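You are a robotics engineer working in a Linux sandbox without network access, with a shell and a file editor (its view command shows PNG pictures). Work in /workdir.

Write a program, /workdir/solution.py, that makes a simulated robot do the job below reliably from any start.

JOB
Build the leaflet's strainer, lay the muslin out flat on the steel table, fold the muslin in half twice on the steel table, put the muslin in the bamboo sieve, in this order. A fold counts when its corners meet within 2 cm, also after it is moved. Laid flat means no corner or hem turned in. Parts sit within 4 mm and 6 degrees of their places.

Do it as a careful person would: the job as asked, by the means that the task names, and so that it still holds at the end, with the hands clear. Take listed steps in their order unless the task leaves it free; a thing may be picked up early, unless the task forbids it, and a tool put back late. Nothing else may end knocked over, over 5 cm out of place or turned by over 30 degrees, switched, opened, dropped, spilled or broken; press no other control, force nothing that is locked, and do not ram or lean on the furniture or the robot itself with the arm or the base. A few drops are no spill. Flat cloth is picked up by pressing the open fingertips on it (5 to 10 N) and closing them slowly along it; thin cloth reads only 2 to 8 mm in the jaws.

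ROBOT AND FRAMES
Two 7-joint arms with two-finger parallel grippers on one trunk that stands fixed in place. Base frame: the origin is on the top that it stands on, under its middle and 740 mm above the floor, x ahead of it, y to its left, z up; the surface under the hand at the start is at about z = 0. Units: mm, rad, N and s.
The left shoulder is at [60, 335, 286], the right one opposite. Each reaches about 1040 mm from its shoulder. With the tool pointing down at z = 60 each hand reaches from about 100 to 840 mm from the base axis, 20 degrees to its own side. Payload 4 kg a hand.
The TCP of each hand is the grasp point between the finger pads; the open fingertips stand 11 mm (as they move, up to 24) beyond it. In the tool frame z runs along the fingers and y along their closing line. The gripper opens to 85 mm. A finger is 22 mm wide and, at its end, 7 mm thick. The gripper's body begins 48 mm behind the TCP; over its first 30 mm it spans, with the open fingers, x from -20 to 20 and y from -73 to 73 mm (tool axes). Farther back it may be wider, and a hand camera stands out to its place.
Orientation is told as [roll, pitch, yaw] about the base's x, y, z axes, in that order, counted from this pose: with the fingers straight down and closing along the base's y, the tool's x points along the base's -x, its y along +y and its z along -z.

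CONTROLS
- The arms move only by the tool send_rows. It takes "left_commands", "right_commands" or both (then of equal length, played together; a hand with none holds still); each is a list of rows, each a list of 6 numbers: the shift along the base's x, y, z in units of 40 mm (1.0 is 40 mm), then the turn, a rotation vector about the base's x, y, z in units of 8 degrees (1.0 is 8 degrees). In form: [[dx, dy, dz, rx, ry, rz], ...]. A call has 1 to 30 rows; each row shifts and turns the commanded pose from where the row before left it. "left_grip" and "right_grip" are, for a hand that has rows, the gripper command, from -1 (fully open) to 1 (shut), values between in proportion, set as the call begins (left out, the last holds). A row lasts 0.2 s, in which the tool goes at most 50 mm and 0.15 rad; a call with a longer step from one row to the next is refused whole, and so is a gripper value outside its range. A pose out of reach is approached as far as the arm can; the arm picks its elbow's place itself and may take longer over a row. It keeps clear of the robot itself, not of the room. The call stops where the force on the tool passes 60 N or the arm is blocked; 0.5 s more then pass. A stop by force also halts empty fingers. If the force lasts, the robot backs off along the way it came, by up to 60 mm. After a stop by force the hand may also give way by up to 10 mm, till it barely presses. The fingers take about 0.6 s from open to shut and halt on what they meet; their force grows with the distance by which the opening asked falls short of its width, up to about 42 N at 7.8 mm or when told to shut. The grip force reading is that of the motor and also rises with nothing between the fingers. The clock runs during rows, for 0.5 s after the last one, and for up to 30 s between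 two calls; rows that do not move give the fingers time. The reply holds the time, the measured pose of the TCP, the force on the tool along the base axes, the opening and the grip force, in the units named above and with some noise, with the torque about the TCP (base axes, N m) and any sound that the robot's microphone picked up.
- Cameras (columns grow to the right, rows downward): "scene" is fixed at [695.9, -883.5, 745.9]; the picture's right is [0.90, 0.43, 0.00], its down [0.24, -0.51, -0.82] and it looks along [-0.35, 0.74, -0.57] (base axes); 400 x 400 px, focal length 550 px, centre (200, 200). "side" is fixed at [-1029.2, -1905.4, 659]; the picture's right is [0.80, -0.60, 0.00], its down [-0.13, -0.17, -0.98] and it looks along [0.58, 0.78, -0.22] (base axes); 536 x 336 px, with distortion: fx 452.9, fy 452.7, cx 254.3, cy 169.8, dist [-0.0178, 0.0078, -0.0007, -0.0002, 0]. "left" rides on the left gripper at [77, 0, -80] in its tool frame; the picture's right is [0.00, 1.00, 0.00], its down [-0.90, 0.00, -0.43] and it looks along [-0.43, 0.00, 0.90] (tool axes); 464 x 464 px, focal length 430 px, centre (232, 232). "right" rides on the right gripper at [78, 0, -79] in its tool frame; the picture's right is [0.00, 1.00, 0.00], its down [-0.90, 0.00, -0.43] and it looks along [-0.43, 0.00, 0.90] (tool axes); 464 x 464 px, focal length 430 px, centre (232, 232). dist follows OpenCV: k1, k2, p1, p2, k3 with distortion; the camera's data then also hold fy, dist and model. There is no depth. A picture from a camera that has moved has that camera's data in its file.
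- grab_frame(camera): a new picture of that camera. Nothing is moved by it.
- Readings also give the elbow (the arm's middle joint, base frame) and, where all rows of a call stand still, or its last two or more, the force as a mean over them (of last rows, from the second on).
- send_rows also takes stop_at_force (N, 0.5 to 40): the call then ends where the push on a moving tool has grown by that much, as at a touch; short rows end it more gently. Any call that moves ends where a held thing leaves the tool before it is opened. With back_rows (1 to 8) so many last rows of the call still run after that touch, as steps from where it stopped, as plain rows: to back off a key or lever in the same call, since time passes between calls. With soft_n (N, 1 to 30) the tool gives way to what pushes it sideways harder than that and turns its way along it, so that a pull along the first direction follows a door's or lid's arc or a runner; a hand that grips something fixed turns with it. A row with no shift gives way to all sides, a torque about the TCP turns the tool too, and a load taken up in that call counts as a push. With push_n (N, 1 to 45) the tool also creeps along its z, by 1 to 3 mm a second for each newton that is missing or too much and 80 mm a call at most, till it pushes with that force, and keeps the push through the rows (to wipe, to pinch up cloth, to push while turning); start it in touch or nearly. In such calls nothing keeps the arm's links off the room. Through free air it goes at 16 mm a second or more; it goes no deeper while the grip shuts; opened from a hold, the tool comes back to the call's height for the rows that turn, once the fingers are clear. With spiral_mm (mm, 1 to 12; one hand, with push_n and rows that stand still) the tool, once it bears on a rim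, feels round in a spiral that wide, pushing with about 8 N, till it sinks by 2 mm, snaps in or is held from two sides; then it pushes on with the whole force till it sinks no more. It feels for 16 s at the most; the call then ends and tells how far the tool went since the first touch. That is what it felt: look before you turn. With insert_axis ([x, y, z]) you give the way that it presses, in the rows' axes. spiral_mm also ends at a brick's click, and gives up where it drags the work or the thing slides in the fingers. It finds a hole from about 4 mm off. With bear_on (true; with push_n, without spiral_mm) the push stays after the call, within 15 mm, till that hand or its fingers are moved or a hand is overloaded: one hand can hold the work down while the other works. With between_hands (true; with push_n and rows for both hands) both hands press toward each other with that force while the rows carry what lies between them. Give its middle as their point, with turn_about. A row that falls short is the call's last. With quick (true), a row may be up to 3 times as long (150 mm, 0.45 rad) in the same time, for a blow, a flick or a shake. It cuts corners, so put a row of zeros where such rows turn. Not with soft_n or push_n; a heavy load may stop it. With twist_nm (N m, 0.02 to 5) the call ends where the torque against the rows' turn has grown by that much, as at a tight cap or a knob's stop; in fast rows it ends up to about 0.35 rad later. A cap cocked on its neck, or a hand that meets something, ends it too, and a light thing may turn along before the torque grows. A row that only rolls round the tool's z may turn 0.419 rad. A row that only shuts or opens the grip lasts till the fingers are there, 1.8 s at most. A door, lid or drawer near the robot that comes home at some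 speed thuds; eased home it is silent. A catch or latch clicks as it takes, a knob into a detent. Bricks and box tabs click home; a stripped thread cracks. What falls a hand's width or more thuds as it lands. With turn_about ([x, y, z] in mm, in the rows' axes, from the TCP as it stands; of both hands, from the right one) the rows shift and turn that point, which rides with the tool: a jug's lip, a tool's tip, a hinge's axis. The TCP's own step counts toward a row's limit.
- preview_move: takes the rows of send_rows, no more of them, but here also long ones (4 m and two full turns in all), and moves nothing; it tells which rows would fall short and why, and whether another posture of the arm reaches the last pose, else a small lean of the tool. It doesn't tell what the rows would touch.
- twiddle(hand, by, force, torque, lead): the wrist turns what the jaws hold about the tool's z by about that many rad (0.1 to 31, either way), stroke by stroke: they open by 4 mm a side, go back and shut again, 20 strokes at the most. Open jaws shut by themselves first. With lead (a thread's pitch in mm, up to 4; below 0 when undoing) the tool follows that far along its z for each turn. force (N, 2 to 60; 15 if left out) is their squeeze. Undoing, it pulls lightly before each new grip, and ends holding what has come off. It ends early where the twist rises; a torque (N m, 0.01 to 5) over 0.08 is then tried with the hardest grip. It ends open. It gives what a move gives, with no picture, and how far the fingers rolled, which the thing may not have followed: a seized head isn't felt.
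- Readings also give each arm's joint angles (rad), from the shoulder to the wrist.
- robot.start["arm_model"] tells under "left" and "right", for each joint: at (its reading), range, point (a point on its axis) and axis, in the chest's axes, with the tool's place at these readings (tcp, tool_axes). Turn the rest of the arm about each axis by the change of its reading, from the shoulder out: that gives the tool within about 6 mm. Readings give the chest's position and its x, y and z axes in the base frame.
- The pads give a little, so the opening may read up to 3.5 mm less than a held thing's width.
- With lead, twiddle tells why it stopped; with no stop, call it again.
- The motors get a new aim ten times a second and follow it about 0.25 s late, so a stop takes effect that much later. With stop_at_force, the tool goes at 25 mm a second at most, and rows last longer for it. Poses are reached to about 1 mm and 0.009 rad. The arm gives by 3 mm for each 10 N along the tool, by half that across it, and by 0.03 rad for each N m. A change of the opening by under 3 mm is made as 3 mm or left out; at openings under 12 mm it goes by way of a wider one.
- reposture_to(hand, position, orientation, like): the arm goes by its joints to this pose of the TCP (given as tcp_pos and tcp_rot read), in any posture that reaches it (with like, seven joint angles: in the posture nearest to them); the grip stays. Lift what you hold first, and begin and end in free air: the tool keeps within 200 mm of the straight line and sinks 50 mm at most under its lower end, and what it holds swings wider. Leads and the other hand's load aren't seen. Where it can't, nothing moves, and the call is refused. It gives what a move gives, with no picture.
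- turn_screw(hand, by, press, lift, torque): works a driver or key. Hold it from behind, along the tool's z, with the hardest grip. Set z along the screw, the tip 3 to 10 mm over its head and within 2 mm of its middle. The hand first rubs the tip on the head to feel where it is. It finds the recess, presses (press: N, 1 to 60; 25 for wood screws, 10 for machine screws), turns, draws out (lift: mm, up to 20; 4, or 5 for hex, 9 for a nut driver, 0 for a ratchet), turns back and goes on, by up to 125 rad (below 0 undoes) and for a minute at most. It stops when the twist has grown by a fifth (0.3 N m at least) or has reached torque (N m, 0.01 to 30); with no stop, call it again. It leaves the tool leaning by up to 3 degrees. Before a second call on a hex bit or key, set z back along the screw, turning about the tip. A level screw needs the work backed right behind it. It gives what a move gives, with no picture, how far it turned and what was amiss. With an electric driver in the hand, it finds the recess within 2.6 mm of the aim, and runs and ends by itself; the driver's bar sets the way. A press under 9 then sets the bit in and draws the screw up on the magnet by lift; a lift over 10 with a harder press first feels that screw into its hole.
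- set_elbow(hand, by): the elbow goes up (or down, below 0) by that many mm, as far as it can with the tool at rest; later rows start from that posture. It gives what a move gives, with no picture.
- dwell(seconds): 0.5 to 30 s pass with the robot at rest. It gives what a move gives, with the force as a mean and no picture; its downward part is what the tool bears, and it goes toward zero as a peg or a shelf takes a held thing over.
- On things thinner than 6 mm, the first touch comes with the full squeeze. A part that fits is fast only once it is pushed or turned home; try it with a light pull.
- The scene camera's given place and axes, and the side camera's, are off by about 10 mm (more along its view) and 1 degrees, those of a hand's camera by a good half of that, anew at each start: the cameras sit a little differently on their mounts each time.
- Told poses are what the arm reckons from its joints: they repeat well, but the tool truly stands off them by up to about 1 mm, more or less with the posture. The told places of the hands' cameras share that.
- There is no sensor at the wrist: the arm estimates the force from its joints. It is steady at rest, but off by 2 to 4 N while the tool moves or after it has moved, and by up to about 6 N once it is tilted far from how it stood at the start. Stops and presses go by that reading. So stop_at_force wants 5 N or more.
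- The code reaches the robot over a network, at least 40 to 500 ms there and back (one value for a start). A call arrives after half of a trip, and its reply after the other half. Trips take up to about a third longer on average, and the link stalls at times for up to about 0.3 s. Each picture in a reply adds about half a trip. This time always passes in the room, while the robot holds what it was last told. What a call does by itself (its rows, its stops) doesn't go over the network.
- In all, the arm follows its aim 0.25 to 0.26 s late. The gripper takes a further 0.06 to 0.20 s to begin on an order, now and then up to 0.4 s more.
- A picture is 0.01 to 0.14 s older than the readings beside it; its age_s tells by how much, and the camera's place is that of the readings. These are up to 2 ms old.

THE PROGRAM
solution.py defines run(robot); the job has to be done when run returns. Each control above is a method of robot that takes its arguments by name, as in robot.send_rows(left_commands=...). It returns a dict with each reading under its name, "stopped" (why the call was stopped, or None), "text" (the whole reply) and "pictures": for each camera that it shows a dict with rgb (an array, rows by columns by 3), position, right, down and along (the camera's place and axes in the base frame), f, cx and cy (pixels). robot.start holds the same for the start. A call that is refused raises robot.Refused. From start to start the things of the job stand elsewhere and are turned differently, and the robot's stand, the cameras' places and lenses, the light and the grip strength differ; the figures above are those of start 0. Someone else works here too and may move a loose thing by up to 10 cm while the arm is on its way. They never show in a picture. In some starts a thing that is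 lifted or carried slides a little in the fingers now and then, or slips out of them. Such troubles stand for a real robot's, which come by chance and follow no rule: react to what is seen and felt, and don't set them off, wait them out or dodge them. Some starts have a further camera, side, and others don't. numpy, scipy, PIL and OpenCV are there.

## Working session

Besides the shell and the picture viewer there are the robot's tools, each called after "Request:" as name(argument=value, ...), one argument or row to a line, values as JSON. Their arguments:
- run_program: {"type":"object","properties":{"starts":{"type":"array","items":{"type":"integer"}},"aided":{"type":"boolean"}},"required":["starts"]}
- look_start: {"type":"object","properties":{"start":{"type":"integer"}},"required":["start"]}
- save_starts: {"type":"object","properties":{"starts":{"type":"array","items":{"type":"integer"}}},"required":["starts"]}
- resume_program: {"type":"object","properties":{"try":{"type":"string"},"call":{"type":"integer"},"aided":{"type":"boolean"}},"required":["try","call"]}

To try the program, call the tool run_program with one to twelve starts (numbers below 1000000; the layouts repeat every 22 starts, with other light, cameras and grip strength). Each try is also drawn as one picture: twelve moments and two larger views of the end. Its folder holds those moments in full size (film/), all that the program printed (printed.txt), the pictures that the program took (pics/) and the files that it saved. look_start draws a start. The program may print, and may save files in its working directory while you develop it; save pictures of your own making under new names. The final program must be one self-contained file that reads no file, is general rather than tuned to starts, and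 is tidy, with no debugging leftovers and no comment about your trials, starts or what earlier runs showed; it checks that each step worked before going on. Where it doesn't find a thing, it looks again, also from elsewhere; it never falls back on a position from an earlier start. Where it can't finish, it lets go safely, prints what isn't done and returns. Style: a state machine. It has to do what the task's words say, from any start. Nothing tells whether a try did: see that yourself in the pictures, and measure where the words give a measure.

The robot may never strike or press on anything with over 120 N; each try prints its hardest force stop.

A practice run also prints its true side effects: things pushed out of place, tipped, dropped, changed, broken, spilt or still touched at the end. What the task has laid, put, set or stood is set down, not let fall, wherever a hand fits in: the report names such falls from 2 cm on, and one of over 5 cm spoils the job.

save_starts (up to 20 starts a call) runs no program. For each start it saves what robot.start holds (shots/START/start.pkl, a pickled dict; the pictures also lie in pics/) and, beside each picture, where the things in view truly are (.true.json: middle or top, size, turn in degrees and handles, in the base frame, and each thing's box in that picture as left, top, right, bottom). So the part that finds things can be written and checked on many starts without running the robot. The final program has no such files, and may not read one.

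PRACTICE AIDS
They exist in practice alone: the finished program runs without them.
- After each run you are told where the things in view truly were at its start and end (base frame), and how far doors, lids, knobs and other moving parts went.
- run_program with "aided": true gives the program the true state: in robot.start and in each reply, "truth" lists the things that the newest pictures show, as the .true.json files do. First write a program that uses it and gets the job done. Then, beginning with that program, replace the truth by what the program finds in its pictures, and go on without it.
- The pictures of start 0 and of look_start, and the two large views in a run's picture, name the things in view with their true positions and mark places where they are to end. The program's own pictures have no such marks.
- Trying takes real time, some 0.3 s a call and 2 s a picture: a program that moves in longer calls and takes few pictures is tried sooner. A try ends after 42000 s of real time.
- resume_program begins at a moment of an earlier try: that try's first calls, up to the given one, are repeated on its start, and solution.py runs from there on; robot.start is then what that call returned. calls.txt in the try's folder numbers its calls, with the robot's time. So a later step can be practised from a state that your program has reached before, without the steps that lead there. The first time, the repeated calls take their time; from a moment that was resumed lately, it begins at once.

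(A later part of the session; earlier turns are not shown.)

View /workdir/tmp/v.png

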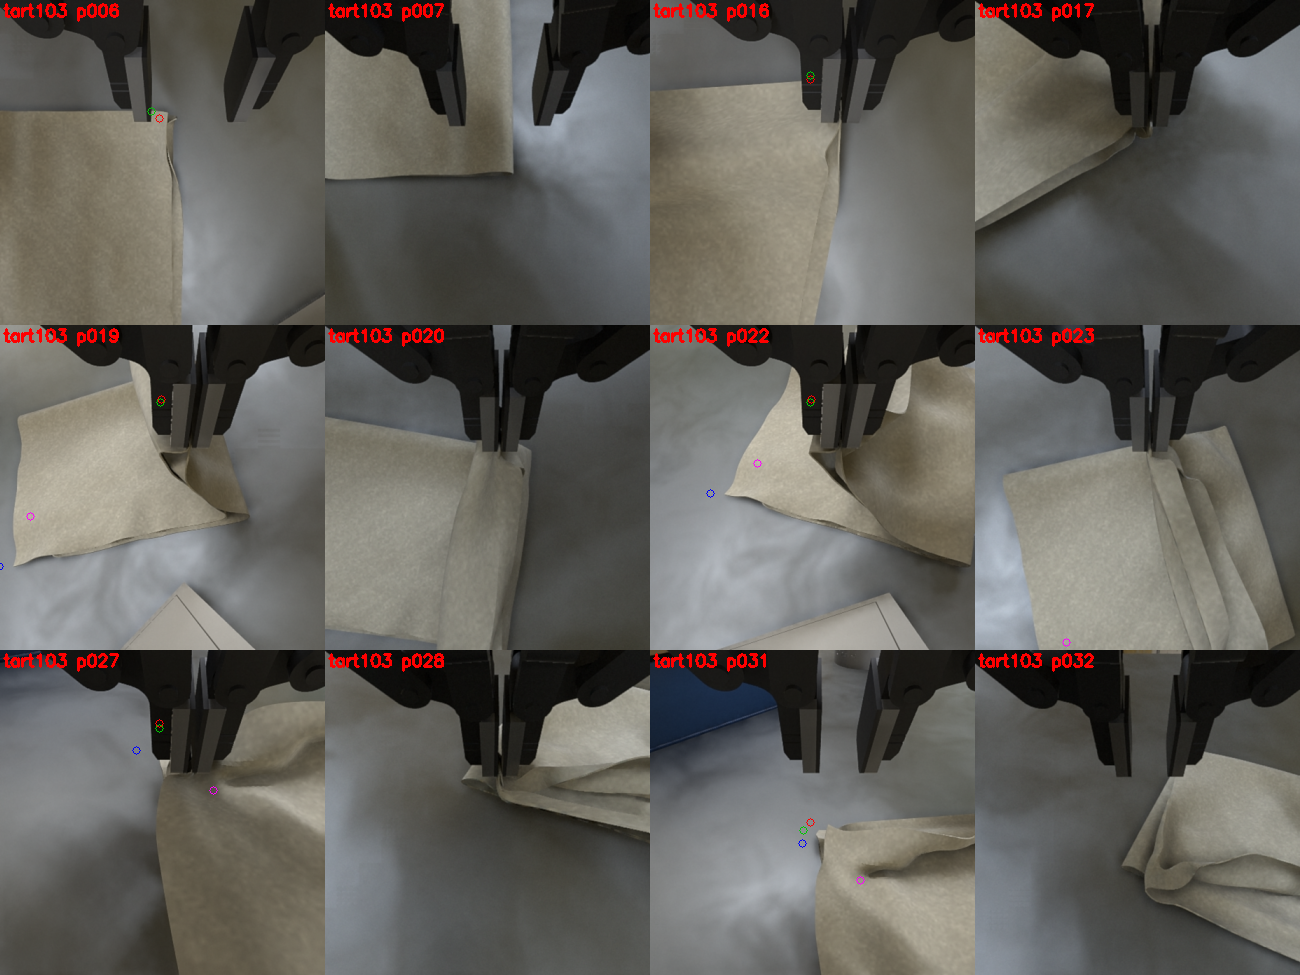

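```bash
cd /workdir && wc -l src/*.py && cat src/10_geometry.py src/20_vision.py
```

```text
  107 src/10_geometry.py
  318 src/20_vision.py
  135 src/30_outline.py
  343 src/40_motion.py
  305 src/50_strainer.py
  232 src/60_courses.py
  350 src/65_muslin.py
  138 src/70_job.py
   43 src/shim.py
 1971 total
"""Builds the strainer, spreads the muslin, folds it twice and lays it in the sieve.

Lengths are in mm and angles in degrees, in the base frame. A pose is an array
[x, y, z, yaw, pitch, roll]; for a thing, x, y, z is the middle of its underside.
"""
import copy
import itertools
import re
from collections import Counter
from contextlib import suppress
from dataclasses import dataclass, field
from enum import Enum
from functools import cached_property
from typing import Callable

import cv2
import numpy as np
from scipy.ndimage import gaussian_filter1d
from scipy.optimize import least_squares
from scipy.signal import find_peaks
from scipy.spatial.transform import Rotation

HANDS = ("left", "right")
OTHER = {"left": "right", "right": "left"}
SIDE = {"left": 1, "right": -1}
YAW, PITCH, ROLL = 3, 4, 5


class Setback(Exception):
    """A step did not work, but may be tried again."""


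# ---------------------------------------------------------------- geometry

def pose(x=0.0, y=0.0, z=0.0, yaw=0.0, pitch=0.0, roll=0.0):
    return np.array([x, y, z, yaw, pitch, roll], float)


def axes_of(p):
    """The rotation matrix of a pose."""
    (cy, cp, cr), (sy, sp, sr) = np.cos(np.radians(p[3:])), np.sin(np.radians(p[3:]))
    return np.array([[cy * cp, cy * sp * sr - sy * cr, cy * sp * cr + sy * sr],
                     [sy * cp, sy * sp * sr + cy * cr, sy * sp * cr - cy * sr],
                     [-sp, cp * sr, cp * cr]])


def to_base(p, points):
    return np.asarray(points, float) @ axes_of(p).T + p[:3]


def to_local(p, points):
    return (np.asarray(points, float) - p[:3]) @ axes_of(p)


def pose_from(place, axes, yaw_near):
    roll, pitch, yaw = Rotation.from_matrix(axes).as_euler("xyz", degrees=True)
    return pose(*place, yaw_near + wrap(yaw - yaw_near), pitch, roll)


def placed(frame, local):
    """A pose that is given in this frame, in the base frame."""
    return pose_from(to_base(frame, local[:3]), axes_of(frame) @ axes_of(local), frame[3] + local[3])


def seen_from(frame, p):
    """A pose that is given in the base frame, in this frame."""
    return pose_from(to_local(frame, p[:3]), axes_of(frame).T @ axes_of(p), p[3] - frame[3])


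def wrap(angle, period=360.0):
    return (angle + period / 2) % period - period / 2


def length(v):
    return np.linalg.norm(v, axis=-1)


def unit(v):
    v = np.asarray(v, float)
    return v / (length(v)[..., None] + 1e-9)


def heading(v):
    return np.degrees(np.arctan2(v[1], v[0]))


def direction(angle):
    return np.array([np.cos(np.radians(angle)), np.sin(np.radians(angle))])


def across(v):
    """A vector of the plane, turned a quarter to the left."""
    return np.stack([-v[..., 1], v[..., 0]], axis=-1)


def at_height(points, z):
    points = np.asarray(points, float)[..., :2]
    return np.concatenate([points, np.broadcast_to(z, points.shape[:-1])[..., None]], axis=-1)


def box_corners(box):
    return np.array(list(itertools.product(*box)), float)


def between(a, b, count):
    """So many evenly spaced poses after a, up to b."""
    return a + np.multiply.outer(np.arange(1, count + 1) / count, b - a)


# ---------------------------------------------------------------- pictures

@dataclass(frozen=True)
class Grid:
    """A map of the table top: rows run along x, columns along y."""
    low: tuple
    high: tuple
    cell: float

    @cached_property
    def points(self):
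        spans = [np.arange(a, b, self.cell) for a, b in zip(self.low, self.high)]
        return np.stack(np.meshgrid(*spans, indexing="ij"), axis=-1)

    def pixel(self, points):
        return ((np.asarray(points)[..., :2] - self.low) / self.cell)[..., ::-1]

    def place(self, pixels):
        return np.asarray(pixels)[..., ::-1] * self.cell + self.low


ROOM = Grid((-100, -620), (800, 700), 3.0)


def sample(image, pixels):
    """The image's values at an array (n, m, 2) of pixels, and 0 outside it."""
    pixels = np.clip(pixels, -1e4, 1e4).astype(np.float32)
    return cv2.remap(image.astype(np.float32), pixels[..., 0], pixels[..., 1], cv2.INTER_LINEAR)


class View:
    """A hand camera's picture, with that camera's mounting error and, once known, its colour cast."""

    def __init__(self, picture, hand, mount, cast=None):
        self.hand, self.mount, self.known_cast = hand, mount, cast
        self.rgb = np.asarray(picture["rgb"], np.float32)
        self.told_place = np.array(picture["position"], float)
        self.told_axes = np.array([picture["right"], picture["down"], picture["along"]], float).T
        self.focal, self.centre = picture["f"], np.array([picture["cx"], picture["cy"]]) - 0.5
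        self.clear = np.zeros(self.rgb.shape[:2], np.uint8)
        self.clear[2:-2, 2:-2] = 1

    def camera(self, mount=None):
        mount = self.mount if mount is None else mount
        return self.told_place + self.told_axes @ mount[:3], self.told_axes @ axes_of(mount)

    def project(self, points, mount=None):
        place, axes = self.camera(mount)
        local = (np.asarray(points) - place) @ axes
        return self.centre + self.focal * local[..., :2] / np.maximum(local[..., 2:], 1.0)

    def rays(self, pixels):
        return unit(at_height((np.asarray(pixels) - self.centre) / self.focal, 1.0) @ self.camera()[1].T)

    def hide(self, points):
        """Leaves out what a solid with these corners covers."""
        place, axes = self.camera()
        ahead = points[(points - place) @ axes[:, 2] > 15]
        if len(ahead) > 2:
            cv2.fillConvexPoly(self.clear, cv2.convexHull(self.project(ahead).astype(np.int32)), 0)

    def without(self, things):
        """A copy of the view that leaves these things out."""
        view = copy.copy(self)
        view.clear = self.clear.copy()
        for thing in things:
            for solid in thing.solids():
                view.hide(solid)
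        return view

    def from_above(self, image, grid, z):
        """The image laid on the plane at height z, and where on it the camera has a clear view."""
        pixels = self.project(at_height(grid.points, z))
        seen = sample(self.clear, pixels) > 0.99
        return sample(image, pixels) * seen, seen

    @cached_property
    def cast(self):
        """The steel's colour in this picture."""
        logs = np.log(cv2.GaussianBlur(self.rgb, (0, 0), 1.0) + 1)
        red, yellow = logs[..., 0] - logs[..., 1], logs[..., 1] - logs[..., 2]
        grey = (self.clear > 0) & (logs[..., 1] > 4) & (self.rgb.max(axis=2) < 245)
        counts, reds, yellows = np.histogram2d(red[grey], yellow[grey], 50, [(-0.2, 0.14), (-0.26, 0.14)])
        i, j = np.unravel_index(cv2.GaussianBlur(counts, (0, 0), 2).argmax(), counts.shape)
        return np.exp([reds[i:i + 2].mean(), 0, -yellows[j:j + 2].mean()])

    @cached_property
    def balanced(self):
        """The picture, coloured so that the steel is grey."""
        return self.rgb / np.float32(self.cast if self.known_cast is None else self.known_cast)

    @cached_property
    def tint(self):
        """How much redder and how much yellower each pixel is than the steel."""
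        r, g, b = cv2.split(np.log(cv2.GaussianBlur(self.balanced, (0, 0), 0.8) + 8))
        return r - g, g - b

    @cached_property
    def warmth(self):
        """Red against blue, little changed by shade."""
        r, _, b = cv2.split(cv2.GaussianBlur(self.balanced, (0, 0), 0.6))
        return (r - b) / (r + b + 250)


def finger_boxes(opening):
    """The room that the two fingers take, in the hand's frame."""
    return [((-15, 15), ((opening / 2 - 3) * side, (opening / 2 + thickness) * side), (opening / 7 + low, 45))
            for side in (-1, 1) for thickness, low in ((20, -27), (45, 0))]


# ---------------------------------------------------------------- rigid parts

@dataclass(frozen=True)
class Shape:
    name: str
    boxes: tuple               # each as its spans along x, y and z
    period: float              # the turn after which it looks the same
    warm: int = 1              # 1 where it is redder than the steel, -1 where it is bluer
    coloured: Callable = None  # tells from a pixel's tint whether it may be of this part
    bevel: float = 0.0

    @cached_property
    def size(self):
        return np.ptp(np.vstack([box_corners(box) for box in self.boxes]), axis=0)


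def batten(bar_y, bar_z, half_width, height, bevel=1.6):
    """A bar with a block at each end."""
    blocks = [(x, (-half_width, half_width), (0.5, height)) for x in ((121, 133.5), (-133.5, -121))]
    return Shape("batten", (((-121, 121), bar_y, bar_z), *blocks), 180, 1,
                 lambda red, yellow: (red > 0.2) & (yellow < red + 0.06), bevel)


PAN = Shape("pan", (((-120, 120), (-95, 95), (0, 75)),), 180, -1,
            lambda red, yellow: red + yellow < -0.35)
SIEVE = Shape("sieve", (((-108, 108), (-108, 108), (0, 42)),), 90, 1,
              lambda red, yellow: (red > 0.08) & (red < 0.4) & (yellow > 0.27) & (yellow > red))
BATTEN = batten((-7.5, 7.5), (0.5, 17), 11.5, 25)
BATTEN_ON_ITS_SIDE = batten((-12.5, 4.5), (4, 19), 12.5, 23)  # with its underside towards -y
BATTEN_OVERTURNED = batten((-7.5, 7.5), (8, 25), 11.5, 25)
BATTEN_ASLANT = batten((-10, 10), (2, 22), 14, 26, 9)          # half rolled over in a notch
LEAFLET = Shape("leaflet", (((0, 8), (-210, 210), (0, 297)), ((0, 165), (-160, 160), (90, 200))), 360)
LEAFLET_LEAN = 26

ON_A_TOP = pose(300, 300, 0.01, 60, 0.01, 0.01)     # how far a fit may change each part of a pose
ANYHOW = pose(30, 30, 10, 15, 5, 0.01)
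MOUNT_PLAY = pose(6, 6, 8, 0.7, 0.7, 0.7)
AIM_PLAY = pose(0.01, 0.01, 0.01, 0.01, 0.2, 0.2)


@dataclass(eq=False)
class Thing:
    shape: Shape
    pose: np.ndarray
    play: np.ndarray = field(default_factory=ON_A_TOP.copy)
    seen: float = 0.0   # how much of its outline was in view: 1 is once round
    match: float = 0.0  # the share of that which lay on an edge in the picture

    @property
    def found(self):
        return self.seen > 0.45 and self.match > 0.52

    def solids(self, margin=0.0):
        return [to_base(self.pose, box_corners(np.array(box) + [-margin, margin])) for box in self.shape.boxes]


def outline_points(thing, view):
    """Points of the thing's silhouette in its own frame, and their outward normals in the picture."""
    cuts = np.multiply.outer(1 - np.eye(3), [1, -1]) * thing.shape.bevel
    corners = [np.unique(np.vstack([box_corners(box + cut) for cut in cuts]), axis=0) for box in thing.shape.boxes]
    pixels = [view.project(to_base(thing.pose, c)).astype(np.float32) for c in corners]
    hulls = [cv2.convexHull(p, returnPoints=False)[:, 0] for p in pixels]
    points, normals = [], []
    for k, hull in enumerate(hulls):
        others = [pixels[j][hulls[j]] for j in range(len(hulls)) if j != k]
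        for a, b in zip(hull, np.roll(hull, -1)):
            edge = corners[k][b] - corners[k][a]
            count = int(min(length(edge) / 3, length(pixels[k][b] - pixels[k][a]) / 2.5))
            along = corners[k][a] + np.outer((np.arange(count) + 1) / (count + 1), edge)
            normal = -across(unit(pixels[k][b] - pixels[k][a]))
            for point, pixel in zip(along, view.project(to_base(thing.pose, along))):
                if all(cv2.pointPolygonTest(other, tuple(pixel), True) < -2 for other in others):
                    points.append(point)
                    normals.append(normal)
    return np.reshape(points, (-1, 3)), np.reshape(normals, (-1, 2))


def find_edges(thing, view, reach):
    """Pairs the silhouette's points with the colour edges found within `reach` pixels of them."""
    points, normals = outline_points(thing, view)
    if not len(points):
        return points, normals, normals, 0.0, 0.0
    steps = np.arange(-reach - 1, reach + 1.01, 0.25)
    places = to_base(thing.pose, points)
    pixels = view.project(places)
    strides = normals * np.maximum(1, 330 / length(places - view.told_place))[:, None]
    lines = pixels[:, None] + steps[:, None] * strides[:, None]
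    visible = sample(view.clear, lines).min(axis=1) > 0.99
    profile = sample(view.warmth, lines) * thing.shape.warm
    drop = profile[:, :-8] - profile[:, 8:]
    peak = (drop * (1 - 0.4 * np.abs(steps[4:-4]) / reach)).argmax(axis=1)
    height = drop[np.arange(len(drop)), peak]
    near = np.abs(np.arange(drop.shape[1]) - peak[:, None]) <= 8
    weights = np.maximum(drop - 0.5 * height[:, None], 0) * near + 1e-12
    offsets = weights @ steps[4:-4] / weights.sum(axis=1)
    good = visible & (height > 0.014)
    found = pixels + offsets[:, None] * strides
    return points[good], normals[good], found[good], visible.mean(), (good & (np.abs(offsets) < 1.6)).mean()


def fit(things, views, reaches=(14, 7, 4, 3), mount_play=None):
    """Moves the things, and the cameras' mounts if they have play, till the outlines fit the pictures."""
    mounts = {id(view.mount): view.mount for view in views if mount_play is not None}
    unknowns = [thing.pose for thing in things] + list(mounts.values())
    first = np.array(unknowns)
    play = np.array([thing.play for thing in things] + [mount_play for _ in mounts])

    def misfit(change, edges, reach):
        values = first + change.reshape(-1, 6) * play
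        mount_of = dict(zip(mounts, values[len(things):]))
        errors = np.concatenate([
            ((view.project(to_base(values[k], points), mount_of.get(id(view.mount))) - found) * normals).sum(axis=1)
            for k, view, (points, normals, found, _, _) in edges])
        return np.concatenate([errors / (1 + (4 * errors / reach) ** 2) ** 0.35, 2 * change])

    for reach in reaches:
        edges = [(k, view, find_edges(thing, view, reach)) for k, thing in enumerate(things) for view in views]
        change = least_squares(misfit, ((unknowns - first) / play).ravel(), args=(edges, reach),
                               x_scale="jac", max_nfev=12).x
        for unknown, value in zip(unknowns, first + change.reshape(-1, 6) * play):
            unknown[:] = value
    for thing in things:
        seen, hit = np.sum([find_edges(thing, view, 3)[3:] for view in views], axis=0)
        thing.seen, thing.match = seen, hit / (seen + 1e-9)


def candidates(shape, views, z=0.0, count=3):
    """The likeliest places, by colour and size, of a part that stands at height z."""
    votes, seen = np.zeros((2,) + ROOM.points.shape[:2], np.float32)
    for view in views:
        colour, clear = view.from_above(shape.coloured(*view.tint), ROOM, z + shape.boxes[0][2][1])
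        votes += (2 * colour - 1) * clear
        seen += clear
    votes /= np.maximum(seen, 1)
    half = np.array([shape.size[0], np.ptp(shape.boxes[0][1])]) / 2
    offsets = Grid((-180, -180), (181, 181), ROOM.cell).points
    yaws, scores = np.arange(0, shape.period, 3.0), []
    for yaw in yaws:
        beyond = (np.abs(offsets @ axes_of(pose(yaw=yaw))[:2, :2]) - half).max(axis=-1)
        inside, rim = (beyond < 0) & (beyond > -30), (beyond > 5) & (beyond < 20)
        scores.append(cv2.filter2D(votes, -1, (inside / inside.sum() - rim / rim.sum()) / 2,
                                   borderType=cv2.BORDER_CONSTANT))
    best, turn, things = np.max(scores, axis=0), np.argmax(scores, axis=0), []
    while len(things) < count and best.max() > 0.35:
        cell = np.unravel_index(best.argmax(), best.shape)
        things.append(Thing(shape, pose(*ROOM.points[cell], z, yaws[turn[cell]])))
        local = to_local(things[-1].pose, at_height(ROOM.points, z))[..., :2]
        best[(np.abs(local) < half * [1.5, 1] + 14).all(axis=-1)] = 0
    return things


def find(shape, views, z=0.0, play=ON_A_TOP):
    """All parts of this shape that the views show standing at height z."""
    things = []
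    for thing in candidates(shape, views, z):
        thing.play = play
        fit([thing], views)
        if thing.found and all(length((thing.pose - other.pose)[:2]) > 15 for other in things):
            things.append(thing)
    return things


# ---------------------------------------------------------------- the room

def pale(red, yellow):
    return (np.abs(red) < 0.12) & (np.abs(yellow) < 0.22)


# Rows across the leaflet's lower drawings: how far up its face, from where to where, and the colour.
LEAFLET_PRINT = (
    (10, -200, 200, pale), (22, -148, -52, SIEVE.coloured), (25, 110, 200, pale), (44, 85, 148, PAN.coloured),
    (70, -205, -162, pale), (70, -148, -52, SIEVE.coloured), (70, -40, 30, pale), (70, 70, 135, SIEVE.coloured),
    (90, 42, 162, SIEVE.coloured), (90, 170, 205, pale), (114, -148, -52, SIEVE.coloured),
    (114, 65, 130, SIEVE.coloured), (134, 10, 200, pale))


def mapped(views, coloured, z=0.0):
    """For each place at height z, the share of the views of it that show this colour."""
    maps = [view.from_above(coloured(*view.tint), ROOM, z) for view in views]
    return sum(colour for colour, _ in maps) / np.maximum(sum(np.float32(seen) for _, seen in maps), 1)


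def find_leaflet(views):
    """The leaflet, by its drawings."""
    maps = [mapped(views, coloured, up * np.cos(np.radians(LEAFLET_LEAN))) for up, _, _, coloured in LEAFLET_PRINT]
    offsets = Grid((-240, -240), (241, 241), ROOM.cell)
    best, leaflet = 0.7 * len(maps), None
    for yaw in np.arange(-30, 30.1, 1.5):
        face, score = pose(yaw=yaw, pitch=LEAFLET_LEAN), 0.0
        for colour, (up, start, end, _) in zip(maps, LEAFLET_PRINT):
            a, b = np.round(offsets.pixel(to_base(face, [[0, start, up], [0, end, up]]))).astype(int)
            row = cv2.line(np.zeros(offsets.points.shape[:2], np.float32), a, b, 1.0)
            score = score + cv2.filter2D(colour, -1, row / row.sum(), borderType=cv2.BORDER_CONSTANT)
        score = cv2.GaussianBlur(score, (0, 0), 1)
        if score.max() > best:
            face[:2] = ROOM.points[np.unravel_index(score.argmax(), score.shape)]
            best, leaflet = score.max(), Thing(LEAFLET, face)
    return leaflet


def find_table(views):
    """The steel top's far edge (x), and its right and its left edge (y)."""
    steel = mapped(views, lambda red, yellow: (np.abs(red) < 0.07) & (np.abs(yellow) < 0.24)) > 0.4
    steel = cv2.morphologyEx(steel.astype(np.uint8), cv2.MORPH_OPEN, np.ones((6, 6), np.uint8))
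    xs, ys = ROOM.points[steel.sum(axis=1) > 25, 0, 0], ROOM.points[0, steel.sum(axis=0) > 25, 1]
    return (xs.max(), ys.min(), ys.max()) if len(xs) and len(ys) else None
```

```bash
cd /workdir && cat src/30_outline.py src/40_motion.py
```

```text
# ---------------------------------------------------------------- the muslin's outline

FINE = Grid((-20, -340), (700, 520), 1.5)


@dataclass
class Tip:
    """A place where the outline comes to a point."""
    place: np.ndarray
    outward: np.ndarray
    angle: float
    index: int


@dataclass
class Outline:
    points: np.ndarray   # 2 mm apart, anticlockwise
    hidden: np.ndarray   # those of them beyond which no camera could see

    @cached_property
    def area(self):
        return cv2.contourArea(self.points)

    @cached_property
    def middle(self):
        moments = cv2.moments(self.points)
        return np.array([moments["m10"], moments["m01"]]) / moments["m00"]

    @cached_property
    def box(self):
        """The corners of the smallest rectangle round it, anticlockwise, with a long side first."""
        corners = cv2.boxPoints(cv2.minAreaRect(self.points)).astype(float)
        corners = corners[np.argsort(heading((corners - corners.mean(axis=0)).T))]
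        return np.roll(corners, -length(np.diff(corners[:3], axis=0)).argmax(), axis=0)

    @cached_property
    def size(self):
        return length(np.diff(self.box[:3], axis=0))

    @cached_property
    def corners(self):
        """Where the lines of its four sides meet, in the order of the box's corners."""
        lines = []
        for a, b in zip(self.box, np.roll(self.box, -1, axis=0)):
            along, inside = (self.points - a) @ (b - a) / length(b - a) ** 2, (self.points - self.middle) @ across(b - a)
            side = self.points[(np.abs(along - 0.5) < 0.38) & (inside < 0)]
            way, point = cv2.fitLine(side, cv2.DIST_HUBER, 0, 0.01, 0.01).reshape(2, 2)
            lines.append(np.cross([*point, 1], [*way, 0]))
        meetings = np.cross(np.roll(lines, 1, axis=0), lines)
        return meetings[:, :2] / meetings[:, 2:]

    @cached_property
    def sides(self):
        return length(np.roll(self.corners, -1, axis=0) - self.corners)

    @cached_property
    def dents(self):
        """How far the outline stays from each of its corners."""
        return length(self.corners[:, None] - self.points).min(axis=1)

    @cached_property
    def tips(self):
        behind, ahead = (unit(sum(np.roll(self.points, way * k, axis=0) - self.points for k in range(8, 22)))
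                         for way in (1, -1))
        angles = (heading(behind.T) - heading(ahead.T)) % 360
        sharpest = np.min([np.roll(angles, k) for k in range(-11, 12)], axis=0)
        return [Tip(self.points[k].astype(float), -unit(behind[k] + ahead[k]), angles[k], k)
                for k in np.flatnonzero((angles == sharpest) & (angles < 155))]

    def stretch(self, first, second):
        """The outline's points from one tip on to another."""
        return np.roll(self.points, -first.index, axis=0)[:(second.index - first.index) % len(self.points) + 1]


def find_cloth(views, room):
    """The outline of what is warm in colour in every view of it and has a sharp edge, unlike the steel's reflections."""
    x, y = FINE.points.transpose(2, 0, 1)
    on_table = (x < room.wall - 10) & (y < room.left_edge - 6)
    maps, proofs = [], 0
    for view in views:
        for solid in room.solids():
            view.hide(solid)
        glare = cv2.GaussianBlur(view.rgb[..., 0], (0, 0), 0.8) > 246
        maps.append(view.from_above(np.maximum(view.warmth, np.where(glare, 0.06, -1)), FINE, 2))
        proofs = proofs + view.from_above(2 - glare, FINE, 2)[0]
    seen = on_table & (proofs > 1.5)
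    warmth = np.min([np.where(clear, warm, 1) for warm, clear in maps], axis=0) * seen
    disc = cv2.getStructuringElement(cv2.MORPH_ELLIPSE, (9, 9))
    smooth = cv2.GaussianBlur(warmth, (0, 0), 1)
    contrast = np.max([cv2.morphologyEx(cv2.GaussianBlur(warm, (0, 0), 1), cv2.MORPH_GRADIENT, disc)
                       * cv2.erode(np.uint8(clear), disc, iterations=2) for warm, clear in maps], axis=0)
    best, core = 3.0, None
    for level in np.arange(0.015, 0.061, 0.005):
        patches = cv2.morphologyEx(np.uint8((smooth > level) & (smooth < 0.13)), cv2.MORPH_OPEN, np.ones((3, 3)))
        for rim in cv2.findContours(patches, cv2.RETR_EXTERNAL, cv2.CHAIN_APPROX_NONE)[0]:
            score = (np.minimum(contrast[rim[:, 0, 1], rim[:, 0, 0]], 0.06) - 0.025).sum()
            if score > best and cv2.contourArea(rim) * FINE.cell ** 2 > 2500:
                best, core = score, cv2.fillPoly(np.zeros_like(patches), [rim], 1)
    if core is None:
        return None
    high, low = cv2.dilate(smooth, disc), cv2.erode(smooth, disc)
    edge = (2 * warmth > high + low) & (high - low > 0.025)
    cloth = (cv2.dilate(core, disc) & edge) | cv2.erode(core, np.ones((3, 3)))
    rim = max(cv2.findContours(cloth, cv2.RETR_EXTERNAL, cv2.CHAIN_APPROX_NONE)[0], key=len)[:, 0]
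    points = gaussian_filter1d(FINE.place(rim), 1.2, axis=0, mode="wrap")
    run = np.cumsum(length(points - np.roll(points, 1, axis=0)))
    points = np.column_stack([np.interp(np.arange(0, run[-1], 2), run, v, period=run[-1]) for v in points.T])
    hidden = sample(cv2.erode(np.uint8(seen), disc), FINE.pixel(points)[None])[0] < 0.5
    return Outline(np.float32(points), points[hidden])


def hem_beyond(view, point, outward, reach):
    """How far beyond the point the outermost sharp edge lies in a close view, or None. The steel's reflections are blurred."""
    steps = np.arange(-reach, reach, 0.3)
    lines = point + steps[:, None] * outward + np.arange(-8.5, 9, 0.5)[:, None, None] * across(outward)
    pixels = view.project(at_height(lines, 2))
    colours = sample(np.sqrt(view.balanced), pixels).reshape(7, 5, -1, 3).mean(axis=1)
    colours += 2 * (colours - colours.mean(axis=2, keepdims=True))
    fine, coarse = (gaussian_filter1d(colours, width, axis=1, order=1) for width in (2, 9))
    visible = cv2.erode(sample(view.clear, pixels), np.ones((1, 15))).reshape(7, 5, -1).min(axis=1) > 0.99
    found = []
    for sharpness in (length(fine) - length(coarse)) * visible:
        peaks, _ = find_peaks(sharpness, height=max(0.15, 0.2 * sharpness.max()))
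        found.extend(steps[peaks[-1:]])
    if len(found) > 3 and np.sort(np.abs(found - np.median(found)))[3] < 3:
        return np.median(found)
    return None


def edge_beyond(view, point, outward, along):
    """The same for a stretch of edge that leads away from the point, or not a number."""
    found = [beyond for step in (10, 25, 40) if (beyond := hem_beyond(view, point + step * along, outward, 28)) is not None]
    return np.median(found) if found else np.nan


# ---------------------------------------------------------------- room and reach

SHOULDER = {hand: np.array([60.0, 335.0 * SIDE[hand], 286.0]) for hand in HANDS}
UPPER_ARM, FOREARM, HAND_LENGTH = 421, 314, 310
WIDE_OPEN, PINCH_OPENING = 85, 36
FINGERTIPS = 24   # how far the shut fingertips stand beyond the grasp point
PARKED = {"left": pose(400, 420, 320, 150), "right": pose(400, -440, 320, 210)}


def holding(tip):
    """The hand's pose in which its fingertips have this pose, with their lowest edge at its height."""
    edge = np.abs(axes_of(tip)[2, :2]) @ [11, 8]
    return pose(*to_base(tip, [0, 0, FINGERTIPS]) + [0, 0, edge], *tip[3:])


def fingertips(p):
    return to_base(p, [0, 0, -FINGERTIPS])[:2]


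def hand_balls(p, opening):
    """Balls (x, y, z, radius) that fill a hand, its camera and its wrist."""
    finger = opening / 2
    balls = [(-78, 0, 100, 20), (45, 0, 105, 24), (0, 0, 125, 40), (0, 0, 175, 38), (0, 0, 225, 38),
             (0, 0, 275, 48), (0, 0, 310, 55)]
    for side in (-1, 1):
        balls += [(-55, 28 * side, 155, 26), (0, 48 * side, 72, 22), (0, (finger + 18) * side, 32, 17),
                  (0, (finger + 2) * side, -6, 10)]
    balls = np.array(balls, float)
    return np.column_stack([to_base(p, balls[:, :3]), balls[:, 3]])


def gap(balls, others):
    return (length(balls[:, None, :3] - others[:, :3]) - balls[:, None, 3] - others[:, 3]).min()


def wrist_of(hand, p):
    """Where the wrist is, from the shoulder."""
    return to_base(p, [0, 0, HAND_LENGTH]) - SHOULDER[hand]


def unwound(hand, p):
    """The pose with its yaw counted within the one turn that the wrist can make."""
    bearing = heading(wrist_of(hand, p))
    return pose(*p[:3], bearing + (p[3] - bearing) % 360, *p[4:])


def forearm_to(wrist):
    """The forearm's direction, with the elbow up."""
    reach = length(wrist)
    bend = np.clip((FOREARM ** 2 + reach ** 2 - UPPER_ARM ** 2) / (2 * FOREARM * reach), -1, 1)
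    slope = np.arcsin(wrist[2] / reach) - np.arccos(bend)
    return np.append(unit(wrist[:2]) * np.cos(slope), np.sin(slope))


def arm_balls(hand, p, opening):
    """Balls that fill an arm and its hand."""
    wrist = wrist_of(hand, p)
    elbow = wrist - FOREARM * forearm_to(wrist)
    points = np.vstack([between(wrist, elbow, 4), between(elbow, 0.5 * elbow, 2)])
    return np.vstack([hand_balls(p, opening), np.column_stack([points + SHOULDER[hand], np.full(len(points), 55)])])


def strain(hand, p):
    """0 where the arm takes this pose with ease, 1 or more at its limits."""
    wrist = wrist_of(hand, p)
    reach, out = length(wrist), length(wrist[:2])
    kink = np.degrees(np.arccos(np.clip(-forearm_to(wrist) @ axes_of(p)[:, 2], -1, 1)))
    twist = abs(p[3] - heading(wrist) - 180)
    return max(0.0, (300 - reach) / 45, (reach - 680) / 42, (270 - out) / 110, (kink - 95) / 20,
               (twist - 140) / 30, (abs(heading(wrist)) - 80) / 30)


class Room:
    """What the hands have to keep clear of."""

    POSTS = ((0, 0, 62, 120), (0, 0, 35, 800), (60, 330, 50, 340), (60, -330, 50, 340))  # x, y, radius, height

    def __init__(self):
        self.wall, self.right_edge, self.left_edge = np.inf, -np.inf, np.inf
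        self.things = []

    def distances(self, points, ignore=()):
        """From each point to the nearest obstacle other than the table top."""
        nearest = self.wall - points[:, 0]
        for x, y, radius, height in self.POSTS:
            nearest = np.minimum(nearest, np.maximum(length(points[:, :2] - [x, y]) - radius, points[:, 2] - height))
        for thing in self.things:
            if thing not in ignore:
                local = to_local(thing.pose, points)
                for low, high in np.transpose(thing.shape.boxes, (0, 2, 1)):
                    beyond = np.maximum(low - local, local - high)
                    nearest = np.minimum(nearest, length(np.maximum(beyond, 0)) + np.minimum(beyond.max(axis=1), 0))
        return nearest

    def solids(self):
        """The corners of everything that may block a view."""
        ring = direction(np.arange(0, 360, 30)).T
        posts = [np.vstack([at_height([x, y] + radius * ring, z) for z in (0, min(height, 340))])
                 for x, y, radius, height in self.POSTS]
        return posts + [thing.solids(4)[0] if thing.shape is LEAFLET else np.vstack(thing.solids(4)) for thing in self.things]

    def clearance(self, balls, ignore=()):
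        return (self.distances(balls[:, :3], ignore) - balls[:, 3]).min()


def awkwardness(room, poses, ignore=()):
    """Near 0 where the hands take these poses with ease and in the clear, over 1 at the limit."""
    cost, bodies = 0.0, []
    for hand, p in poses.items():
        balls = arm_balls(hand, p, PINCH_OPENING)
        radii = balls[:, 3]
        free = np.minimum(room.distances(balls[:, :3], ignore), np.where(radii > 10, balls[:, 2], np.inf)) - radii
        cost += strain(hand, p) ** 4 + 7 * max(0, 1 - (free / np.clip(1.3 * radii - 5, 12, 32)).min()) ** 2
        bodies.append(balls)
    if len(poses) > 1:
        crossed = (poses["right"] - poses["left"])[1]
        cost += (max(0, 35 - gap(*bodies)) / 18) ** 2 + (max(0, crossed) / 200) ** 2
    return cost


def find_way(start, goal, clear, moving):
    """Waypoints for a pair of hands: straight, else over the top, else where branches from both ends meet."""
    if clear(start, goal):
        return [goal]
    trees = [[start]], [[goal]]
    for rise in (0, 70, 150):
        up, over = start.copy(), goal.copy()
        up[:, 2] = over[:, 2] = np.maximum(start, goal)[:, 2] + rise * moving[:, 0]
        if clear(start, up) and clear(goal, over):
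            if clear(up, over):
                return [up, over, goal]
            trees[0].append([start, up])
            trees[1].append([goal, over])
    chance = np.random.default_rng(0)
    for k in range(2500):
        near, far = trees[k % 2], trees[1 - k % 2]
        branch = near[int(len(near) * chance.random() ** 2)]
        stride = chance.normal(size=(2, 6)) * pose(70, 70, 60, 25) * chance.random()
        node = branch[-1] + chance.random((2, 6)) ** 3 * (far[0][0] - branch[-1]) + moving * stride
        if clear(branch[-1], node):
            near.append(branch + [node])
            other = min(far, key=lambda other: length(other[-1] - node).sum() * (1 + chance.random()))
            if clear(node, other[-1]):
                way, kept = (near[-1] + other[::-1])[::1 - 2 * (k % 2)], [0]
                while kept[-1] < len(way) - 1:
                    reached = (j for j in range(len(way) - 1, kept[-1] + 1, -1) if clear(way[kept[-1]], way[j]))
                    kept.append(next(reached, kept[-1] + 1))
                return [way[j] for j in kept[1:]]
    return None


def eye_pose(target, distance, yaw, tilt=0.0):
    """The hand's pose in which its camera looks at the target, so far tilted from straight down."""
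    p = pose(yaw=yaw, pitch=25.5 - tilt)
    p[:3] = to_base(pose(*target, yaw, -tilt), [0, 0, distance]) - axes_of(p) @ [-77, 0, 80]
    return p


# ---------------------------------------------------------------- the arms

class Slipped(Setback):
    """What a hand held has left it."""


class Arms:
    def __init__(self, robot, room):
        self.robot, self.room = robot, room
        self.readings = robot.start
        self.mounts = {hand: pose() for hand in HANDS}
        self.casts = {}
        self.last_yaw = {hand: 180.0 for hand in HANDS}

    def pose(self, hand):
        roll, pitch, yaw = np.degrees(self.readings[hand + "_tcp_rot"])
        yaw = self.last_yaw[hand] + wrap(yaw - self.last_yaw[hand])
        return pose(*self.readings[hand + "_tcp_pos"], yaw, pitch, roll)

    def opening(self, hand):
        return self.readings[hand + "_gripper_width"]

    def force(self, hand):
        return np.array(self.readings[hand + "_contact_force"], float)

    def balls(self, hand):
        return hand_balls(self.pose(hand), self.opening(hand))

    def play(self, paths, grips=None, despite_slips=False, **options):
        """Takes the hands through their poses, one a row. Tells whether a touch ended it early."""
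        options.update({hand + "_grip": 1 - 2 * opening / WIDE_OPEN for hand, opening in (grips or {}).items()})
        done, aims = 0, {hand: self.pose(hand) for hand in paths}
        while done < max(map(len, paths.values())):
            commands = {}
            for hand, path in paths.items():
                poses = np.vstack([aims[hand], path[done:done + 30]])
                turns = Rotation.from_matrix([axes_of(b) @ axes_of(a).T for a, b in zip(poses, poses[1:])])
                rows = np.hstack([np.diff(poses[:, :3], axis=0) / 40, turns.as_rotvec(degrees=True) / 8])
                commands[hand + "_commands"], aims[hand] = rows.tolist(), poses[-1]
            self.readings = self.robot.send_rows(**commands, **options)
            stopped = self.readings["stopped"]
            row = re.search(r"stopped in row (\d+)", self.readings["text"])
            done += int(row[1]) if row else 30
            self.last_yaw.update({hand: path[:done][-1][YAW] for hand, path in paths.items()})
            if stopped and "left the tool" in stopped:
                if not despite_slips:
                    raise Slipped(stopped)
                aims = {hand: self.pose(hand) for hand in paths}
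            elif stopped:
                if not options.keys() & {"stop_at_force", "spiral_mm"}:
                    raise Setback(stopped)
                return True
        return False

    def move(self, routes, step=45.0, grips=None, rest=1, **options):
        """Moves each hand in straight lines through its pose or poses, `step` mm a row."""
        routes = {hand: np.vstack([self.pose(hand), route]) for hand, route in routes.items()}
        paths = {hand: [] for hand in routes}
        for k in range(1, max(map(len, routes.values()))):
            legs = {hand: route[[min(k - 1, len(route) - 1), min(k, len(route) - 1)]] for hand, route in routes.items()}
            count = max(max(length((b - a)[:3]) / step, length((b - a)[3:]) / 7.5) for a, b in legs.values())
            for hand, (a, b) in legs.items():
                paths[hand].extend(between(a, b, int(count) + 1))
        return self.play({hand: path + path[-1:] * rest for hand, path in paths.items()}, grips, **options)

    def shift(self, hands, by, **options):
        return self.move({hand: self.pose(hand) + pose(*by) for hand in hands}, **options)

    def grip(self, hands, opening, **options):
        self.shift(hands, (0, 0, 0), grips={hand: opening for hand in hands}, **{"rest": 0, **options})

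    def route(self, goals, opening=None, load=None, ignore=()):
        """For each of these hands, the poses by which it gets to its goal in the clear, with the balls of its load."""
        start = np.array([self.pose(hand) for hand in HANDS])
        goal = np.array([goals.get(hand, p) for hand, p in zip(HANDS, start)])

        def trouble(pair):
            bodies, values = [], []
            for hand, p in zip(HANDS, pair):
                balls = arm_balls(hand, p, opening if hand in goals and opening else self.opening(hand))
                if hand in goals and load is not None:
                    balls = np.vstack([balls, np.column_stack([to_base(p, load[:, :3]), load[:, 3]])])
                if hand in goals:
                    values += [15 - self.room.clearance(balls, ignore), 70 - (balls[:, 2] - balls[:, 3]).min(),
                               30 * (strain(hand, p) - 0.9)]
                bodies.append(balls)
            return np.array(values + [20 - gap(*bodies)])

        ends = [(end, np.maximum(trouble(end), 0) + 2) for end in (start, goal)]

        def limits(pair):
            """Only near its ends may the way be as tight as they are."""
            return np.max([tight if length((pair - end)[:, :3]).max() < 90 else np.minimum(tight, 10) for end, tight in ends], axis=0)

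        def clear(a, b):
            pairs = between(a, b, int(length(b - a).max() / 20) + 1)
            return all((trouble(pair) < limits(pair)).all() for pair in itertools.chain(pairs[::-5], pairs))

        way = find_way(start, goal, clear, np.array([[hand in goals] for hand in HANDS]))
        if way is None:
            raise Setback("there is no clear way for the hands")
        return {hand: [pair[HANDS.index(hand)] for pair in way] for hand in goals}

    def travel(self, goals, opening=None):
        """Takes empty hands through free air, and straightens an arm whose elbow has drifted on the way."""
        grips = None if opening is None else {hand: opening for hand in goals}
        self.move(self.route(goals, opening), grips=grips, rest=2)
        for hand, goal in goals.items():
            awry = abs(self.readings[hand + "_joint angles"][2]) > 0.9 or length(self.pose(hand) - goal) > 8
            balls = self.balls(hand)
            if awry and goal[2] > 200 and min(self.room.clearance(balls), gap(balls, self.balls(OTHER[hand]))) > 90:
                with suppress(self.robot.Refused):
                    self.reposture(hand, goal)
        self.check_arrival(goals)

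    def check_arrival(self, goals):
        for hand, goal in goals.items():
            if length(self.pose(hand) - goal) > 8:
                raise Setback(f"the {hand} hand fell short of its place")

    def reposture(self, hand, p):
        """Goes to a pose in free air, with the elbow up and the wrist unwound."""
        bearing = heading(wrist_of(hand, p))
        like = [-SIDE[hand] * np.radians(bearing), 0.2, 0, 1.6, 0, 1.3, -SIDE[hand] * np.radians(p[3] - bearing - 180)]
        self.readings = self.robot.reposture_to(hand=hand, position=p[:3].tolist(), like=[float(v) for v in like],
                                                orientation=np.radians(wrap(p[:2:-1])).tolist())
        self.last_yaw[hand] = p[3]

    def park(self, *hands):
        away = {hand: PARKED[hand] for hand in hands if length(self.pose(hand) - PARKED[hand]) > 8}
        if away:
            self.travel(away)

    def drag(self, hand, p, by):
        """Presses the shut fingertips on what lies under them in this pose, and slides it over the table."""
        self.park(OTHER[hand])
        self.travel({hand: p + pose(z=70)}, 0)
        self.move({hand: p + pose(z=4)}, step=10, stop_at_force=9)
        self.shift([hand], (0, 0, 0), rest=4, push_n=7)
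        self.shift([hand], (*by, 0), step=10, push_n=7)
        self.shift([hand], (0, 0, 70), step=25)

    def settle(self):
        """Sets down whatever the hands hold, and lifts them clear."""
        holders = [hand for hand in HANDS if 0.4 < self.opening(hand) < 22]
        if holders:
            self.shift(holders, (0, 0, 28 - min(self.pose(hand)[2] for hand in holders)), step=10,
                       stop_at_force=9, despite_slips=True)
            self.grip(holders, PINCH_OPENING, rest=1)
        low = [hand for hand in HANDS if self.pose(hand)[2] < 200]
        if low:
            self.shift(low, (0, 0, 70), step=25)

    def viewpoint(self, hand, target, distance, yaws=range(0, 360, 30), tilts=(0, 12, 25)):
        """The easiest pose for looking at the target, from nearer if need be. The first of the tilts is preferred."""
        def cost(p):
            balls = hand_balls(p, WIDE_OPEN)
            tight = max(0, 30 - self.room.clearance(balls), 50 - gap(balls, self.balls(OTHER[hand])))
            return (3 * strain(hand, p) ** 2 + tight / 10 + abs(p[3] - self.pose(hand)[3]) / 400
                    + abs(p[4] - poses[0][4]) / 60)

        for nearer in range(0, 121, 30):
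            poses = [unwound(hand, eye_pose(target, distance - nearer, yaw, tilt)) for tilt in tilts for yaw in yaws]
            best = min(poses, key=cost)
            if strain(hand, best) < 0.85:
                break
        return best

    def look(self, hand):
        picture = self.robot.grab_frame(camera=hand)["pictures"][hand]
        view = View(picture, hand, self.mounts[hand], self.casts.get(hand))
        for box in finger_boxes(self.opening(hand)):
            view.hide(to_base(self.pose(hand), box_corners(box)))
        for *centre, radius in self.balls(OTHER[hand]):
            view.hide(centre + box_corners([(-radius, radius)] * 3) @ view.told_axes.T)
        return view

    def look_from(self, viewpoints):
        self.travel(viewpoints, WIDE_OPEN)
        return [self.look(hand) for hand in viewpoints]

    def look_at(self, hand, *where, **how):
        return self.look_from({hand: self.viewpoint(hand, *where, **how)})[0]
```

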